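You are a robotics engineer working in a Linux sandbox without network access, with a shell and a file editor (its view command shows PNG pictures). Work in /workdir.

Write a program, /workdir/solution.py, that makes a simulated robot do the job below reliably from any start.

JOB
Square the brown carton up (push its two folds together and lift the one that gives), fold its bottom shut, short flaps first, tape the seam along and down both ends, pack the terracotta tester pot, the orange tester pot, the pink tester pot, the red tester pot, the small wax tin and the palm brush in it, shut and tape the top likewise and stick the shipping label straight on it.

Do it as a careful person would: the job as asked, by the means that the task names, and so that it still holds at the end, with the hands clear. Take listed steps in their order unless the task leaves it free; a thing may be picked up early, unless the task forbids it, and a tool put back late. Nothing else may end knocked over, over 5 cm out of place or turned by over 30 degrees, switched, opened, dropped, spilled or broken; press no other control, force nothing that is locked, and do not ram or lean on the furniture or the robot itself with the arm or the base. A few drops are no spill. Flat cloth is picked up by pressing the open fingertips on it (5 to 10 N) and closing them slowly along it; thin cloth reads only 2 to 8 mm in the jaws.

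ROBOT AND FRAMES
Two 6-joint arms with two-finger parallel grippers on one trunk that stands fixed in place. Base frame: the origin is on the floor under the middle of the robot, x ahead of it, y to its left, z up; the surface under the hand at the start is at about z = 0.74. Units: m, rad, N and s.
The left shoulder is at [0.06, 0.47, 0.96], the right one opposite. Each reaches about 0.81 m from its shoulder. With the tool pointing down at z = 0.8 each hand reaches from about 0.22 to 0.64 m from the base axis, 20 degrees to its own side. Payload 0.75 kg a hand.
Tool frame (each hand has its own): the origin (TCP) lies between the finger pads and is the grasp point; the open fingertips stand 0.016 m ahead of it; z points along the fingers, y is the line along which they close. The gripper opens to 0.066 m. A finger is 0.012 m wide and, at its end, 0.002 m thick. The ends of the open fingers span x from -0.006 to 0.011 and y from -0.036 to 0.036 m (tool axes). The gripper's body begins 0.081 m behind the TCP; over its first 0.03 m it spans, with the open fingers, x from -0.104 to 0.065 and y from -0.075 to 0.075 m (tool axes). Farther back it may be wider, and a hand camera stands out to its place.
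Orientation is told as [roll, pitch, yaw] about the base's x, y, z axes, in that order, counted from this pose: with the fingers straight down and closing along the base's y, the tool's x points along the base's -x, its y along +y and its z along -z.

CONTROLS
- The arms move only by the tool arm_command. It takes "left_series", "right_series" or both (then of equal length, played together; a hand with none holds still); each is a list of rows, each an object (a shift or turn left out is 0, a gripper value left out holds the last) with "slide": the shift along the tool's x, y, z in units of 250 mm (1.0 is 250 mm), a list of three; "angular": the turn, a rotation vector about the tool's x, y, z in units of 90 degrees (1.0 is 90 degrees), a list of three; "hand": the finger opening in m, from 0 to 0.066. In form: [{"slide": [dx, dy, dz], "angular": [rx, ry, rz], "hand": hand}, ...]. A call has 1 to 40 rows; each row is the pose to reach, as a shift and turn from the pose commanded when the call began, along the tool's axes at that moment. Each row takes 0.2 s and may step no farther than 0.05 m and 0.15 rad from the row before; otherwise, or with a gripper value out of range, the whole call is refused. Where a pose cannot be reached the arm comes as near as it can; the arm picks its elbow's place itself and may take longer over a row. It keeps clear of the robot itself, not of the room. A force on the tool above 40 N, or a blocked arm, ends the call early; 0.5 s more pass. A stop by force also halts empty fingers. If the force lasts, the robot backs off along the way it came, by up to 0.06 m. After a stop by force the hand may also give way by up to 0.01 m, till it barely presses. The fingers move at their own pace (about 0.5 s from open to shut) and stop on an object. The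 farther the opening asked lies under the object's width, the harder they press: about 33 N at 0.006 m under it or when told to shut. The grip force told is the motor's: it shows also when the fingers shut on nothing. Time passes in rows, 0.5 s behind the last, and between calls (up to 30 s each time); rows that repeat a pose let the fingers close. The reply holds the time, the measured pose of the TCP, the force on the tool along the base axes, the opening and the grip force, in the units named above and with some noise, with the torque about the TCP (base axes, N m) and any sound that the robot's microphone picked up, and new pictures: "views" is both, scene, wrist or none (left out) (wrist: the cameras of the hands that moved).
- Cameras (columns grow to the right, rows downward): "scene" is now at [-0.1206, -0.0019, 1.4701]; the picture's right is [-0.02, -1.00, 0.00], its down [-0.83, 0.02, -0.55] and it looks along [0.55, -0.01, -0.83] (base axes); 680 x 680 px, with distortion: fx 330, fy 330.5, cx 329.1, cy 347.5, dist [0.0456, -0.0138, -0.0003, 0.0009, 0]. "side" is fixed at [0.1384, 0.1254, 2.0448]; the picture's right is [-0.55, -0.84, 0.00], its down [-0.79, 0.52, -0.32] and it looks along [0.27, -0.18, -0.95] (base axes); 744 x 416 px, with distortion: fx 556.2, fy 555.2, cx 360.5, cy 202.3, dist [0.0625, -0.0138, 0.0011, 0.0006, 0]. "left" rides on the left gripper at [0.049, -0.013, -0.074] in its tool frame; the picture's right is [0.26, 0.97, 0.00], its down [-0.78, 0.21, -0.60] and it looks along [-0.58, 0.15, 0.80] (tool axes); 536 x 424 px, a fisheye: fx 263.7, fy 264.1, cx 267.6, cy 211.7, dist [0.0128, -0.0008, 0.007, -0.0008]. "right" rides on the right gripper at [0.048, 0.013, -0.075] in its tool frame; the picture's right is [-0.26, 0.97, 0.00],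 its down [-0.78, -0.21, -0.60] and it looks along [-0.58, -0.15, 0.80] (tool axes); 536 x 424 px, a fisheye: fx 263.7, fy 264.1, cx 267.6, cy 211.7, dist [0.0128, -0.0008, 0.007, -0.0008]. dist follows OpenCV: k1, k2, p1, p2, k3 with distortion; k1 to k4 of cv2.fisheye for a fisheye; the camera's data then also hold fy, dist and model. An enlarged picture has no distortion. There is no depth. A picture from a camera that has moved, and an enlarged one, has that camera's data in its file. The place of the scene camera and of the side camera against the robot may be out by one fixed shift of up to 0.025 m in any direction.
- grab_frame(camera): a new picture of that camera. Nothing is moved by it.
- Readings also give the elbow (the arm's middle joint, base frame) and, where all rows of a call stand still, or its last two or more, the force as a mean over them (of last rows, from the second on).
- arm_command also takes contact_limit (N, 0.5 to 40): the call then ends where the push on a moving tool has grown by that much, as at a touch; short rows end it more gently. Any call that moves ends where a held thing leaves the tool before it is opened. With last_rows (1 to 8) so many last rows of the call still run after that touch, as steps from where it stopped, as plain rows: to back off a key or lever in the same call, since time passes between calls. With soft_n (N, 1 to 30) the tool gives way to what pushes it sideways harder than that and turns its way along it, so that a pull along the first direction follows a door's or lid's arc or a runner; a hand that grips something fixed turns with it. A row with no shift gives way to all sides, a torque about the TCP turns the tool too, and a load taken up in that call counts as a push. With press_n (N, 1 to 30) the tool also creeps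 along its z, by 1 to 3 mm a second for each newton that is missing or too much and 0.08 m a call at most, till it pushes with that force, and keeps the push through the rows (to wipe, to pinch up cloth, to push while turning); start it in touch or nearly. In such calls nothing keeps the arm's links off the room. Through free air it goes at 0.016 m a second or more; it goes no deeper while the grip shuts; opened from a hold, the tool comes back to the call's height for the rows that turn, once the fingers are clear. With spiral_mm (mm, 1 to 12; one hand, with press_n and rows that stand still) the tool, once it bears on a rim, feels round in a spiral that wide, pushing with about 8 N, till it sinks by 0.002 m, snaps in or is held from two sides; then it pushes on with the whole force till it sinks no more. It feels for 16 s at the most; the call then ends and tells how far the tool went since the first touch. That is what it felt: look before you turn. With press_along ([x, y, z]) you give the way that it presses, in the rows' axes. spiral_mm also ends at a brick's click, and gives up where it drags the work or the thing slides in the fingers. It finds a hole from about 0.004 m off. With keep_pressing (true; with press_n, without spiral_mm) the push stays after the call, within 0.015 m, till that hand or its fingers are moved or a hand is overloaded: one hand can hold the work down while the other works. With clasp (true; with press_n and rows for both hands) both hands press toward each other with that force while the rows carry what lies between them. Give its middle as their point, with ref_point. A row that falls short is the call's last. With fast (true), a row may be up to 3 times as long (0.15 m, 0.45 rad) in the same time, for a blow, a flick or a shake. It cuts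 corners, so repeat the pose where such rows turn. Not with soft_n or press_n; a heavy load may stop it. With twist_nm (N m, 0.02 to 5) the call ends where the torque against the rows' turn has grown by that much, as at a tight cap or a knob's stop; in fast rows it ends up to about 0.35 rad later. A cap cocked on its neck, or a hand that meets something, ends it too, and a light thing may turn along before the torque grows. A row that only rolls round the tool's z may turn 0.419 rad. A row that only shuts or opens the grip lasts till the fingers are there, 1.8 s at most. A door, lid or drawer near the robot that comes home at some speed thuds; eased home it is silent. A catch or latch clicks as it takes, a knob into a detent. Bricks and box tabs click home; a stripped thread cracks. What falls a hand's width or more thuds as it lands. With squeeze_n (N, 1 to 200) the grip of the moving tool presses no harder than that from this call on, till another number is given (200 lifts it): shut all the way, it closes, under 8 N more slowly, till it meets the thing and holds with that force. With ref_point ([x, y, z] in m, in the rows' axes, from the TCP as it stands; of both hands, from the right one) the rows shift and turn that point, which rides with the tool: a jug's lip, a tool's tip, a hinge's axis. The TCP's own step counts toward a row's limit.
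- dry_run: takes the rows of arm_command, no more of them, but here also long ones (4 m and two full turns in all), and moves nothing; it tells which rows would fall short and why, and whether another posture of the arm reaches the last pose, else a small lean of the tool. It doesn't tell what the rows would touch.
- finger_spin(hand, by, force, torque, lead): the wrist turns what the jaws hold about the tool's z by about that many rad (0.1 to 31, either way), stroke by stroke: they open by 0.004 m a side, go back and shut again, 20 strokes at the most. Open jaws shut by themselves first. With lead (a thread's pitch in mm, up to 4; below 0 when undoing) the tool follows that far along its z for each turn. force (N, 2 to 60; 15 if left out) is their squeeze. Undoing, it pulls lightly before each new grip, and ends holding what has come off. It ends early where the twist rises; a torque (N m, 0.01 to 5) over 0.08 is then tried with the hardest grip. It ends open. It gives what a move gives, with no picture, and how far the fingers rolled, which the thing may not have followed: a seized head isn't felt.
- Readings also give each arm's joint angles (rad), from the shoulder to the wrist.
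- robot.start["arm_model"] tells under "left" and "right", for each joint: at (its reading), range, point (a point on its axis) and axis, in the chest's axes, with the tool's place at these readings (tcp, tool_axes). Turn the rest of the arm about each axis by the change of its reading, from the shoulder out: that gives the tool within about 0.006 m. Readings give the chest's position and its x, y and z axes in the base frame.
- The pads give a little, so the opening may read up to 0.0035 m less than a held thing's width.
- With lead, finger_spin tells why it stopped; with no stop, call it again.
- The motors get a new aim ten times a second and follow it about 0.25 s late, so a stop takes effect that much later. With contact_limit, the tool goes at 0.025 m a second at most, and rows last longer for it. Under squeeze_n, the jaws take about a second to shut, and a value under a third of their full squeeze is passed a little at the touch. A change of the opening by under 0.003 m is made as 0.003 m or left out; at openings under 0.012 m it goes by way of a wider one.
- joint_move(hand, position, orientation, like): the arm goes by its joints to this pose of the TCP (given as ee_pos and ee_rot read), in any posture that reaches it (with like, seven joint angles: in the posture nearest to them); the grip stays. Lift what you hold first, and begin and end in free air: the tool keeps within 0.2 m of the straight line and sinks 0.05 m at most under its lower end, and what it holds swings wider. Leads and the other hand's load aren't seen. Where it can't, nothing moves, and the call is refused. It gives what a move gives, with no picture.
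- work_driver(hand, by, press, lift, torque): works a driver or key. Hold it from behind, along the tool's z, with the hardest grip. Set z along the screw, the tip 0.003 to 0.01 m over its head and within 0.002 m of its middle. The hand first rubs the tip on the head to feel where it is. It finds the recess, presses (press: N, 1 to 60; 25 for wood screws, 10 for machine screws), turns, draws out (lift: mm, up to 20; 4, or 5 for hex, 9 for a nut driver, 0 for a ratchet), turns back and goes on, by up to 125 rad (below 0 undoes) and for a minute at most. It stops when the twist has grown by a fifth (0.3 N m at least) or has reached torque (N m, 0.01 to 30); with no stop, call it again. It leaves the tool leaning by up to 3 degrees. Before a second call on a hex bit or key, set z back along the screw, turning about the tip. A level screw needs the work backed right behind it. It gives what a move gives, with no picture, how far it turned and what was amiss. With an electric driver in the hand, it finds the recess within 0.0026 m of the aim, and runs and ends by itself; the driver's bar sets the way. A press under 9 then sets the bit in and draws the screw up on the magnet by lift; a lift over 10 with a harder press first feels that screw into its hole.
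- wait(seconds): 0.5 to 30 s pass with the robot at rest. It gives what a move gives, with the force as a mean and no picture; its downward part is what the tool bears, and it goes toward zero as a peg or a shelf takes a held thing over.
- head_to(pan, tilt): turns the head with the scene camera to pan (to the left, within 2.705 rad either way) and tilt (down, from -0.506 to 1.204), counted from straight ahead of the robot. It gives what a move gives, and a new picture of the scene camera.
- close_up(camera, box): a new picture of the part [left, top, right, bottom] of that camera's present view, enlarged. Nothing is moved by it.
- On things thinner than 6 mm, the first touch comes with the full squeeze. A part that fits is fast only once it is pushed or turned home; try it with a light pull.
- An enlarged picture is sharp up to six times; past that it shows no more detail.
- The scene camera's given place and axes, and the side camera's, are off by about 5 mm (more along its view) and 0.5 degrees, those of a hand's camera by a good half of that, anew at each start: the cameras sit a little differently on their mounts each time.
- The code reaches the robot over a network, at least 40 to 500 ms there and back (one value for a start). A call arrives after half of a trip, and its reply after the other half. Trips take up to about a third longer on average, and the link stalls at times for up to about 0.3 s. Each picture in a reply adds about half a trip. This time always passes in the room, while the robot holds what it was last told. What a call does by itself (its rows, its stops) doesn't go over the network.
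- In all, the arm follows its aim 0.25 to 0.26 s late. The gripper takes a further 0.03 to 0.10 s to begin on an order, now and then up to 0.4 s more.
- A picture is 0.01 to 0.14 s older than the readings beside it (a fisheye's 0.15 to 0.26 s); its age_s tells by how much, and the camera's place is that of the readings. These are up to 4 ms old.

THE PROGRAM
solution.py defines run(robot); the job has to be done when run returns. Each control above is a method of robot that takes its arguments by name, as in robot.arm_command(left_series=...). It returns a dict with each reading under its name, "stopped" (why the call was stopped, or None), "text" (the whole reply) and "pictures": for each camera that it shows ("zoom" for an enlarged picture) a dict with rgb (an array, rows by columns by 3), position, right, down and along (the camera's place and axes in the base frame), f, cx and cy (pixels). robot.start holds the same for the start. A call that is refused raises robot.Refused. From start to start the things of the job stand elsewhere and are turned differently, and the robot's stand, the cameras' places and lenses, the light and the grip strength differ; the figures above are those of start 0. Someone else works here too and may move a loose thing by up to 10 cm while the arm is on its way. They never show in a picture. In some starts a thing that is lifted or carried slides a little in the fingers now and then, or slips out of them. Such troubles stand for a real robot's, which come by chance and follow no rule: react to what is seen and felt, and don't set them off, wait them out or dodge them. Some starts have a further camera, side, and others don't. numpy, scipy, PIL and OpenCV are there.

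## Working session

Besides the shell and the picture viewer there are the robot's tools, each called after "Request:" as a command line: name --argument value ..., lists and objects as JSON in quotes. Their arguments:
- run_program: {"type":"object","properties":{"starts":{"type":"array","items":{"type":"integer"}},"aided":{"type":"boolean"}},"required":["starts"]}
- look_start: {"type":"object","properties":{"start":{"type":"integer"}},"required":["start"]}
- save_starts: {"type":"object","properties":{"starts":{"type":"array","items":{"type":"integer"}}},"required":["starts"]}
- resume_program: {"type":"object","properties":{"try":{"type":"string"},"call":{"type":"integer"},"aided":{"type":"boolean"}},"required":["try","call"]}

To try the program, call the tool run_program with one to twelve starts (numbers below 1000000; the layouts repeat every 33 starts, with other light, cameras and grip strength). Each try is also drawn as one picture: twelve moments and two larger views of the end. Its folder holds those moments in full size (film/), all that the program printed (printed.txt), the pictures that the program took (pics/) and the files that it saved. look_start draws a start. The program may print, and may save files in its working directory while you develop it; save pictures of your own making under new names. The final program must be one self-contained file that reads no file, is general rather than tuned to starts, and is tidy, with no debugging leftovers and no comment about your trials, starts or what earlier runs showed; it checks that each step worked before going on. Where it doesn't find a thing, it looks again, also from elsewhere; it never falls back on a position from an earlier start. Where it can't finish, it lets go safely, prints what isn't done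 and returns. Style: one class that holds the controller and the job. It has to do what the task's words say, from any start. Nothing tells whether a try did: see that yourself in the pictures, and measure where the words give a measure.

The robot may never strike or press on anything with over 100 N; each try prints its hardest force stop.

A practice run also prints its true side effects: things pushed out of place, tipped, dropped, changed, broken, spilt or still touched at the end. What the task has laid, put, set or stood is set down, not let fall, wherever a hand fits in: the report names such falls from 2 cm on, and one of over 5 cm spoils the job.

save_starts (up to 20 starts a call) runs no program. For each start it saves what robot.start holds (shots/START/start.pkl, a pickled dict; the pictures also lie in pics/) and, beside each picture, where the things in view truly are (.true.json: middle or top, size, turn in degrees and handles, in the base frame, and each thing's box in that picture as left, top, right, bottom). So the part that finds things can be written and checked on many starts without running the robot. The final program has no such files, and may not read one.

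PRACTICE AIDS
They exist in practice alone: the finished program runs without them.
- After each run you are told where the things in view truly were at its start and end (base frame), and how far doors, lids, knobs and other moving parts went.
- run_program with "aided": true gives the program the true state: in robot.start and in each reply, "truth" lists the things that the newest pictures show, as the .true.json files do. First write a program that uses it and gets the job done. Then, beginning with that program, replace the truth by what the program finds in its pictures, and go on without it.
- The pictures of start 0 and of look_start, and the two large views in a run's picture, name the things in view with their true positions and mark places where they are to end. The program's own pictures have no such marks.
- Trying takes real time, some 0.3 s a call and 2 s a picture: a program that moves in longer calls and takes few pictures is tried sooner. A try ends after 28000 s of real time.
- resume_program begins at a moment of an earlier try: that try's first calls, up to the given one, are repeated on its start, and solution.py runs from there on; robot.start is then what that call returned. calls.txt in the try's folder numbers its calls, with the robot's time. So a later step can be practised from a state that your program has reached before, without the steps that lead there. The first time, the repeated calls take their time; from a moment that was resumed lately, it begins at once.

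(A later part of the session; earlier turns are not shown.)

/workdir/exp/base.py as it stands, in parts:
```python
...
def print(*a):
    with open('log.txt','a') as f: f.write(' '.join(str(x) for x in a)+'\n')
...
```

```bash
cd /workdir; ls; cat final.sh; wc -l src/*.py; ls runs | tail -5
```

```text
b.sh
exp
final.sh
l.sh
pics
py
runs
shots
solution.py
src
src_bak122
src_bak139
src_bak148
src_bak150
start0
tmp
tools
#!/bin/bash
cd /workdir
cat src/[0-8]*.py > solution.py
printf '\n\ndef run(robot):\n    CartonJob(robot).work()\n' >> solution.py
python3 -c "import solution" && wc -l solution.py
   341 src/10_geom.py
   171 src/20_see.py
   216 src/25_fit.py
   222 src/30_ctrl.py
   232 src/40_look.py
   134 src/45_carry.py
   185 src/50_square.py
    66 src/55_flaps.py
   221 src/60_tape.py
    82 src/65_pack.py
   162 src/70_job.py
  2032 total
151_start48
151_start50
152_start47
153_start33
154_start47
```

```bash
cd /workdir; cat src/70_job.py; cat src/60_tape.py
```

```text
    # ------------------------------------------------------------------ the job

    def put_back(self, hand, name, place, R):
        """Sets a carried thing down where it was taken from; notes one that slipped out over the box."""
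        self.upset = True
        if self.opening(hand) > 0.02:
            self.shift(hand, lift_over(*self.aim[hand], self.box_ground()) * Z, speed=0.08)
            self.put(hand, name, place, R)
        elif clearance(level_of(self.aim[hand][0], TABLE)[None], self.box_ground()) < 0.05:
            self.slipped = name
        self.carried = None

    def set_down(self, hand):
        if hand == "right" and self.in_hand and self.opening(hand) > 0.01:
            if abs(self.aim[hand][1][2] @ self.in_hand[1][2]) < 0.7:
                self.raise_gun()
            self.put_gun_back()
        elif self.carried and self.carried[0] == hand:
            self.put_back(*self.carried)

    def let_go(self, hand):
        """Sets down what a hand holds and takes it clear."""
        self.attempt(self.set_down, hand, hands=())
        self.contact[hand] = TIP
        self.in_hand = None if hand == "right" else self.in_hand
        self.ease(hand)
        p, R = self.aim[hand]
        clear = p - 0.06 * max(0.7 + R[2, 2], 0) * R[:, 2]
        for goal in (clear + 0.01 * Z, level_of(clear, max(p[2], 0.96))):
            with contextlib.suppress(RuntimeError):
                self.move(hand, goal, opening=min(self.opening(hand) + 0.008, OPEN), push=0, speed=0.08, squeeze_n=200)
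        self.park(hand)

    def attempt(self, step, *arguments, hands=HANDS, tries=3):
        """Runs a step; after a trouble the hands let go and it begins anew."""
        for left in range(tries)[::-1]:
            try:
                return step(*arguments)
            except RuntimeError as trouble:
                print(f"Trouble: {trouble}.")
                for hand in hands:
                    self.let_go(hand)
                if not left:
                    raise

    def look_round(self):
        self.survey()
        self.find_gun()
        self.gun_home = self.gun
        self.find_label()

    def square_up(self, pokes):
        tube, opened = Shape(UNFOLDED, 0, True), False
        if self.rim is not None:
            with contextlib.suppress(RuntimeError):
                opened = self.find_box(tube) and self.skew < 75
        if not opened:
            self.rim, self.box = None, []
            self.make_room()
            self.open_carton(next(pokes))
        elif self.skew > 12:
            self.reopen_carton()
        self.find_box(tube)
        if abs(self.skew) > 12:
            raise RuntimeError("the carton didn't stay square")

    def in_work_place(self):
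        return np.linalg.norm((self.rim - WORK)[:2]) / 0.025 + abs(bearing(self.axis) - WORK[2]) / 12 < 1.2

    def set_upright(self, lower):
        """Brings the carton into the work place with its open end up: onto its lower flaps, or over its side onto its shut bottom."""
        shapes = [Shape(SHUT, 0)] * (lower == 90) + [Shape(UNFOLDED, lower, True), Shape(UNFOLDED, lower)]
        expected = 0
        for _ in range(6):
            shape = self.find_box(shapes[expected], *shapes[:expected], *shapes[expected + 1:])
            if shape == shapes[-1] and self.in_work_place():
                return
            if shape.upper == SHUT:
                self.lay_down()
            else:
                self.stand_up(shape)
            self.park()
            expected = min(shapes.index(shape) + 1, len(shapes) - 1)
        raise RuntimeError("the carton doesn't stand in the work place")

    def shut(self, lower):
        """Folds the upper flaps, or presses those down that are folded already, and leaves the left hand on the seam."""
        if self.find_box(*(Shape(upper, lower) for upper in (UNFOLDED, SHORT_SPRUNG, ALL_SPRUNG, SHUT))).upper in (UNFOLDED, SHORT_SPRUNG):
            self.fold_short_flaps()
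            self.fold_long_flaps()
        else:
            self.swing({"left": [reaching("left", self.on_box(-0.2, 0, 0.08), 70)], "right": [self.over_seam(-0.01, 0.09)]}, OPEN)
        self.press_seam()
        self.hold_seam()
        self.park("right")
        self.find_box(Shape(SHUT, lower))

    def begin_taping(self, lower):
        """Starts a strip; the left hand presses on the seam anew where a stop of the robot has ended its push."""
        if not self.push["left"].any():
            self.follow({"left": [self.left_on_seam(-0.04, 0.02), self.left_on_seam(-0.04, 0.003, -12 * Z)]}, speed=0.05)
        self.find_box(Shape(SHUT, lower))
        self.take_gun()
        self.start_strip()

    def tape(self, lower):
        """Lays a strip over the held seam, and another one where that isn't whole."""
        for again in range(4):
            if again:
                self.attempt(self.shut, lower)
            try:
                self.attempt(self.begin_taping, lower, hands=["right"])
                self.finish_strip()
            except RuntimeError as trouble:
                print(trouble)
                self.let_go("left")
            self.let_go("right")
            with contextlib.suppress(RuntimeError):
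                self.attempt(self.tidy_gun, hands=["right"], tries=4)
            if self.strip_whole():
                return
        raise RuntimeError("the tape doesn't lie as it should")

    def pack_things(self):
        for _ in range(4 * len(THINGS)):
            self.park()
            shape = self.find_box(Shape(UNFOLDED, 90))
            if not self.in_work_place():
                self.stand_up(shape)
                continue
            self.find_things()
            if not self.things:
                return
            self.pack(next(name for name in THINGS if name in self.things))
        raise RuntimeError("a thing stays out of the right hand's reach")

    def steps(self):
        attempt = self.attempt
        return {"finding the carton, the tape gun and the label": [self.take_hold, lambda: attempt(self.look_round)],
                "squaring the carton up": [lambda: attempt(self.square_up, itertools.cycle((0.009, 0.0105, 0.0075, 0.012)), tries=8)],
                "folding the bottom shut": [lambda: attempt(self.set_upright, 0), lambda: attempt(self.shut, 0)],
                "taping the bottom": [lambda: self.tape(0)],
                "packing": [lambda: attempt(self.set_upright, 90), lambda: attempt(self.pack_things, tries=8)],
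                "shutting the top": [lambda: attempt(self.shut, 90)],
                "taping the top": [lambda: self.tape(90)],
                "labelling": [lambda: attempt(self.stick_label)],
                "putting the tape gun back": [lambda: attempt(self.tidy_gun)]}

    def work(self):
        steps = self.steps()
        try:
            for name in list(steps):
                for part in steps[name]:
                    part()
                del steps[name]
            print("The carton is packed, taped and labelled.")
        except (RuntimeError, self.robot.Refused) as trouble:
            print(f"Stopped, as {trouble}. Not done: {'; '.join(steps)}.")
            for hand in HANDS:
                with contextlib.suppress(RuntimeError, self.robot.Refused):
                    self.let_go(hand)

    # ------------------------------------------------------------------ taping

    def left_on_seam(self, along, up, push=None, tilt=52):
        return reaching("left", self.on_box(along, 0, up), tilt, 0.05, push)

    def hold_seam(self):
        """The left hand takes the shut flaps over from the right one, and they walk along till it is near the middle."""
        left, right = self.left_on_seam, self.over_seam
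        self.follow({"left": [left(-0.15, 0.04, tilt=80), left(-0.13, 0.04, tilt=58), left(-0.085, 0.012)]}, speed=0.08)
        self.follow({"left": [left(-0.085, 0.003, -8 * Z)]}, speed=0.03)
        self.follow({"right": [right(-0.01, 0.015, 0), right(0.06, 0.015), right(0.06, 0.003, -8 * Z)]}, speed=0.08)
        self.follow({"left": [left(-0.085, 0.015, 0), left(-0.04, 0.015), left(-0.04, 0.003, -12 * Z)]}, speed=0.08)
        self.follow({"right": [right(0.06, 0.02, 0), right(0.16, 0.1)]})

    def tip_gun(self, rest):
        """Tips the gun that stands on its edge over onto its plate, by a push at the top of its roll."""
        def rating(path):
            room = min(clearance(hand_points(*waypoint, 0), self.box_ground(0) + [PLATFORM]) for waypoint in path)
            return min(self.posture_for("right", path)[0], 10 * room, 0.2)

        roller, G = gun_pose(self.gun, rest)
        top = roller + G @ GUN_ROLL + 0.038 * Z
        paths = [[tipped(top + out * G[:, 2] + up * Z, leaning(self.gun[2] + aside, tilt))[:2] for out, up in ((0.05, 0.12), (0.05, 0), (-0.04, 0))]
                 for tilt in (0, 15, 30) for aside in (0, 180)]
        self.approach({"right": max(paths, key=rating)}, 0.0, self.box_ground(0), speed=0.05)
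        self.shift("right", 0.12 * Z)
        self.park("right", over=self.box_ground(0))

    def take_gun(self):
        """Takes the gun by its handle, once the hand's camera has seen it there."""
        def holding(up, back=0.0):
            roller, G = gun_pose(self.gun)
            return tipped(roller + G @ (GUN_GRIP + up * Z - back * slant(X, 30)), G @ leaning(0, 30))

        rest = self.find_gun()
        if rest != ON_PLATE:
            self.tip_gun(rest)
            if self.find_gun() != ON_PLATE:
                raise RuntimeError("the tape gun stays on its edge")
        self.approach({"right": [holding(0.14), holding(0.05, 0.03)]}, 0.05, self.box_ground(0))
        self.make_up("right")
        self.gun = self.confirm("right", "tape gun", lambda x: gun_parts(*gun_pose(x)), self.gun, GUN_LEVEL, 0.4)
        self.follow({"right": [holding(0.02, 0.03), holding(0)]}, speed=0.06)
        self.make_up("right")
        self.grip("right", 0.0)
        if not 0.015 < self.opening("right") < 0.027:
            raise RuntimeError("the fingers missed the tape gun")
        self.hold_gun(GUN_HELD)
        self.gun_away = True
        self.swing({"right": [holding(0.16)]}, speed=0.08)

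    def hold_gun(self, hold):
        """Notes the hand's pose in the gun's axes, from its tilt and the fingertips' shift."""
        R = leaning(0, hold[0])
        self.in_hand = (GUN_GRIP + hold[1:] - R @ TIP, R)
        self.contact["right"] = -R.T @ self.in_hand[0]

    def measure_gun(self):
        """Sees how the gun has settled in the fingers."""
        def model(hold):
            G = R @ leaning(0, hold[0]).T
            return gun_parts(p + R @ TIP - G @ (GUN_GRIP + hold[1:]), G)

        p, R = self.pose("right")
        middle = p + R @ self.contact["right"] / 2
        top = top_view(self.look_close(middle, 0.45), middle, 0.45, 0.001, self.hiding())
        hold, quality = fit([top], model, GUN_HELD, (12, 0.01, 0.004, 0.002), (24, 16, 12, 8, 6, 4, 3, 2, 2))
        if quality < 0.5:
            raise RuntimeError("the tape gun isn't in the hand as it should be")
        self.hold_gun(hold)
        if np.abs((hold - GUN_HELD) / (15, 0.025, 0.015, 0.015)).max() > 1:
            raise RuntimeError("the tape gun slid in the fingers")

    def gun_at(self, along, up, lean, push=None):
        """A waypoint that has the roller on the seam's line and the handle leaning toward the box's right end."""
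        nose = slant(-self.axis, lean)
        G = np.stack([nose, np.cross(np.cross(self.axis, Z), nose), np.cross(self.axis, Z)], axis=1)
        return self.on_box(along, 0, up) + G @ self.in_hand[0], G @ self.in_hand[1], None, push

    def flip_wrist(self, to):
        """Takes the right wrist through its straight posture to a waypoint while the roller stays in its place."""
        start, roller = self.q["right"], self.contact["right"]
        end = next(q for q in self.postures("right", *to[:2]) if q[4] * start[4] < 0)
        places = [p + R @ roller for p, R in (self.aim["right"], to[:2])]
        steps, q = [], start
        for t in np.linspace(0, 1, 25)[1:]:
            wrist = (start + t * (end - start))[3:]

            def miss(arm):
                p, R = self.pose_at("right", np.r_[arm, wrist])
                return p + R @ roller - places[0] - t * (places[1] - places[0])

            q = np.r_[least_squares(miss, q[:3]).x, wrist]
            steps.append(q)
        self.lead_joints("right", steps, spin=0.3)

    def roll(self, *path, speed=0.04):
        """Leads the roller through places (along, up) with a lean and a push (toward the left end, downward)."""
        return self.follow({"right": [self.gun_at(along, up, lean, -leftward * self.axis - down * Z)
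                                      for along, up, lean, leftward, down in path]}, speed=speed)

    def roll_on(self, way, *path):
        """Like roll; at each place it steers back to the path, and makes up for where the surface turns out to be."""
        for place in path:
            self.roll(place)
            off = self.held_back("right")
            felt = np.clip(off @ way, -0.01, 0.008) * way
            self.trim["right"] = self.trim["right"] + felt - self.felt - np.clip(0.6 * (off - off @ way * way), -0.004, 0.004)
            self.felt = felt

    def start_strip(self):
        """Sticks the tape on the right end, and rolls it up and over the edge till it holds the flaps."""
        self.swing({"right": [self.gun_at(0.2, 0.03, 52), self.gun_at(0.13, -TAPE_DOWN, 52), self.gun_at(0.12, 0.03, 35)]})
        self.roll((0.17, 0.015, 52, 0, 0), speed=0.08)
        self.measure_gun()
        self.roll((ON_END + 0.025, 0, 52, 0, 0), (ON_END + 0.012, -TAPE_DOWN - 0.004, 52, 0, 0), speed=0.08)
        self.make_up("right")
        self.heard.clear()
        self.roll_on(-self.axis, *((ON_END, up - TAPE_DOWN, 54 + 150 * up, 3, 0) for up in (0.004, 0.012, 0.022)))
        self.heard = [sound for sound in self.heard if sound != "snap"]
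        self.roll((ON_END, -0.003, 60, 3, 0))
        self.ease("right")
        self.roll((ON_END + 0.003, 0.012, 52, 0, 0), (ON_END - 0.004, ON_TOP + 0.016, 35, 0, 0))
        self.flip_wrist(self.gun_at(ON_END - 0.008, ON_TOP + 0.016, -20))
        self.roll((LENGTH / 2 - 0.001, ON_TOP + 0.012, -20, 0, 0))
        self.make_up("right")
        self.roll_on(-Z, *((along, ON_TOP, -20, 0, 3.5) for along in (0.107, 0.098, 0.085, 0.068)))
        if "rip" not in self.heard or "snap" in self.heard:
            raise RuntimeError("the tape didn't take on the box")

    def on_left_end(self, out, down, *push, squarest=-76):
        """A place for the roller, with the gun as square to the wall as the arm allows: that spares the grip."""
        def free(lean):
            p, R = self.gun_at(-ON_END - out, -down, lean)[:2]
            q = arm_joints("right", p - self.errors["right"].base, R, self.q["right"])
            return joint_margin(q) > 0.08 and q[2] > 0.6 and (lean >= -62 or clearance(hand_points(p, R, 0.022), [PLATFORM]) > -0.013)

        return -ON_END - out, -down, next(filter(free, range(squarest, -50)), -50), *push

    def turn_corner(self):
        """Presses the tape on the left end just under its edge, and once more higher up where it doesn't take."""
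        self.ease("right")
        self.roll((-ON_END - 0.008, ON_TOP + 0.006, -50, 0, 0), self.on_left_end(0.012, 0.006, 0, 0, squarest=-62))
        for first in (0.015, 0.008):
            self.roll(self.on_left_end(0.012, first - 0.003, 0, 0))
            self.make_up("right")
            self.heard.clear()
            self.roll_on(self.axis, *(self.on_left_end(0, down, -2.5, 0.5) for down in np.arange(first, 0.03, 0.007)))
            if "rip" in self.heard:
                return
            self.roll(self.on_left_end(0.012, 0.029, 0, 0))
            self.ease("right")

    def finish_strip(self):
        """Rolls the tape on along the seam and down the left end, where the gun's blade cuts it."""
        def holding(aside):
            return [tipped(self.on_box(-0.06, 0.066, up), leaning(bearing(self.axis) - aside, 60), 0.01, push)
                    for up, push in ((0.03, 0), (0.003, -15 * Z))]

        hold = max(map(holding, (41, 30, 20)), key=lambda path: min(self.posture_for("left", path)[0], 0.05))
        self.follow({"left": [reaching("left", self.on_box(-0.045, 0, 0.02), 52, push=0),
                              reaching("left", self.on_box(-0.12, 0.04, 0.06), 45)]})
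        self.approach({"left": hold}, speed=0.05)
        self.roll_on(-Z, *((along, ON_TOP, -20, 0, 3.5) for along in (0.02, -0.03, -0.075, -0.103)))
        self.turn_corner()
        self.roll_on(self.axis, *(self.on_left_end(0, down, -2.5, 0.5) for down in (0.037, TAPE_DOWN - 0.003)))
        self.roll((-ON_END, -TAPE_DOWN, -36, -2, 0))
        self.roll((-ON_END - 0.03, 0.01 - TAPE_DOWN, -36, 0, 0), (-ON_END - 0.03, 0.06, -30, 0, 0), (0.03, 0.08, -20, 0, 0), speed=0.1)
        self.follow({"left": hold[:1]})
        self.park("left")

    def raise_gun(self):
        """Takes the upright gun from wherever it is at the box to above its right end."""
        p, R = self.aim["right"]
        along, _, up = (p + R @ self.contact["right"] - self.rim) @ turn(Z, bearing(self.axis))
        self.ease("right")
        if along < -LENGTH / 2:
            self.roll((min(along, -ON_END), up, -36, 0, 0), (-ON_END - 0.03, up, -36, 0, 0))
        self.move("right", self.aim["right"][0] + max(0.06 - up, 0) * Z, push=0, speed=0.08)
        if R @ self.in_hand[1].T[:, 0] @ self.axis > 0:
            self.roll((0.06, 0.08, -20, 0, 0), speed=0.1)
            self.flip_wrist(self.gun_at(0.08, 0.08, 25))
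        self.roll((0.2, 0.06, 40, 0, 0), speed=0.15)

    def put_gun_back(self):
        roller, G = gun_pose(self.gun_home)
        p, R = roller + G @ self.in_hand[0], G @ self.in_hand[1]
        self.swing({"right": [(p + 0.16 * Z, R)]})
        self.swing({"right": [(p + 0.03 * Z, R), (p, R)]}, speed=0.1)
        self.contact["right"] = TIP
        self.make_up("right")
        self.move("right", p - 0.002 * Z, speed=0.03)
        self.grip("right", 0.05)
        self.gun, self.gun_away, self.in_hand = self.gun_home, False, None
        self.ease("right")
        self.move("right", p + 0.015 * Z - 0.03 * R[:, 2])
        self.swing({"right": [(p + 0.16 * Z, R)]})

    def tidy_gun(self):
        """Picks a gun that has slipped out of the hand up and lays it back in its place."""
        if self.gun_away:
            self.take_gun()
            self.put_gun_back()
            self.park("right")

    def taped(self, view, along, up):
        """The share of places on the seam's line where the colour is warmer than that of the card beside them."""
        points = [[self.on_box(a, across, u) for across in (-0.045, -0.008, 0.008, 0.045)] for a, u in np.broadcast(along, up)]
        tone = sample(smooth(view), project(view, points)) / view["table"]
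        warm = (tone[..., 0] - tone[..., 2]) / tone.sum(axis=-1)
        return np.mean(warm[:, 1:3].min(axis=1) > warm[:, ::3].min(axis=1) + 0.06)

    def strip_whole(self):
        """Looks whether the tape lies on the seam and on both ends."""
        end, down = LENGTH / 2 + CARD, np.linspace(-0.008, -0.03, 8)
        self.swing({"right": [looking(self.on_box(end, 0, -0.02), bearing(self.axis) + 180, 42, 0.19)]}, OPEN)
        right = self.taped(self.look("right"), end, down)
        self.park()
        view = self.look_close(self.rim, 0.36)
        return min(right, self.taped(view, np.linspace(-0.1, 0.1, 30), 0.003), self.taped(view, -end, down)) > 0.8
```

```bash
cd /workdir; cp -r src src_bak154; sed -i 's/                print(trouble)/                print(f"Trouble: {trouble}.")/' src/70_job.py src/60_tape.py; grep -n "print(" src/*.py; ./final.sh; cat > tmp/unused.py <<'E'
import ast,re,collections
s=open('solution.py').read()
t=ast.parse(s)
defs=[]
for n in t.body:
    if isinstance(n,ast.Assign):
        for x in n.targets:
            for y in ast.walk(x):
                if isinstance(y,ast.Name): defs.append(y.id)
    elif isinstance(n,ast.FunctionDef): defs.append(n.name)
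    elif isinstance(n,ast.ClassDef):
        print('class',n.name)
        for m in n.body:
            if isinstance(m,ast.FunctionDef): defs.append(m.name)
    elif isinstance(n,(ast.Import,ast.ImportFrom)):
        for a in n.names: defs.append(a.asname or a.name)
c=collections.Counter(re.findall(r'[A-Za-z_][A-Za-z_0-9]*',s))
print('unused',[d for d in defs if c[d]<2])
print('dups',[d for d,k in collections.Counter(defs).items() if k>1])
at=collections.Counter()
st=set(); ld=set()
for n in ast.walk(t):
    if isinstance(n,ast.Attribute) and isinstance(n.value,ast.Name) and n.value.id=='self':
        (st if isinstance(n.ctx,ast.Store) else ld).add(n.attr)
print('stored only',st-ld)
print('maxlen',max(map(len,s.splitlines())))
E
python3 tmp/unused.py; grep -n "#" solution.py | head -80; grep -n -i "truth\|open(\|start [0-9]\|trial" solution.py | head
```

```text
src/40_look.py:189:        print(f"The {name} slipped into the box.")
src/70_job.py:41:                print(f"Trouble: {trouble}.")
src/70_job.py:116:                print(f"Trouble: {trouble}.")
src/70_job.py:157:            print("The carton is packed, taped and labelled.")
src/70_job.py:159:            print(f"Stopped, as {trouble}. Not done: {'; '.join(steps)}.")
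2036 solution.py
class CartonJob
unused ['__init__']
dups ['postures', 'find_flat']
stored only set()
maxlen 166
22:# The arm: shoulder places, link lengths, joint ranges and joint stiffness (N m / rad).
42:# The table and the carton.
48:# A shape of the box: the angles of its upper long and short flaps, that of the lower flaps, and whether it lies on its side.
51:# Where the box is worked on, and where it is laid on its side to be turned over: x, y and the heading of its length.
54:# Colours, as ranges of lightness, warmth and greenness against the bare table.
62:# The things to pack: width, height, width and level of the grip, and the rings (radius, from, to, colour) that they are made of.
72:# The things' places in the box: along, across, and the way that the hand leans.
76:# The tape gun, in its own axes: from the middle of its roller, x toward its nose, z up as it lies.
79:# The ways that it can rest, as the turn about its length, the rise of its nose and the level of its roller.
344:# ---------------------------------------------------------------------- pictures
345:# A view is a picture's dict with two more entries: the camera's true place "p" and axes "R".
515:# ---------------------------------------------------------------------- fitting models to pictures
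516:# A model is a list of convex parts (points, colour); later parts cover earlier ones.
750:    # ------------------------------------------------------------------ moving
952:    # ------------------------------------------------------------------ looking
1024:    # ------------------------------------------------------------------ finding things
1184:    # ------------------------------------------------------------------ moving the things
1318:    # ------------------------------------------------------------------ squaring the carton up
1463:    # ------------------------------------------------------------------ turning the carton
1503:    # ------------------------------------------------------------------ folding the flaps
1569:    # ------------------------------------------------------------------ taping
1790:    # ------------------------------------------------------------------ packing
1813:    # ------------------------------------------------------------------ labelling
1872:    # ------------------------------------------------------------------ the job
```

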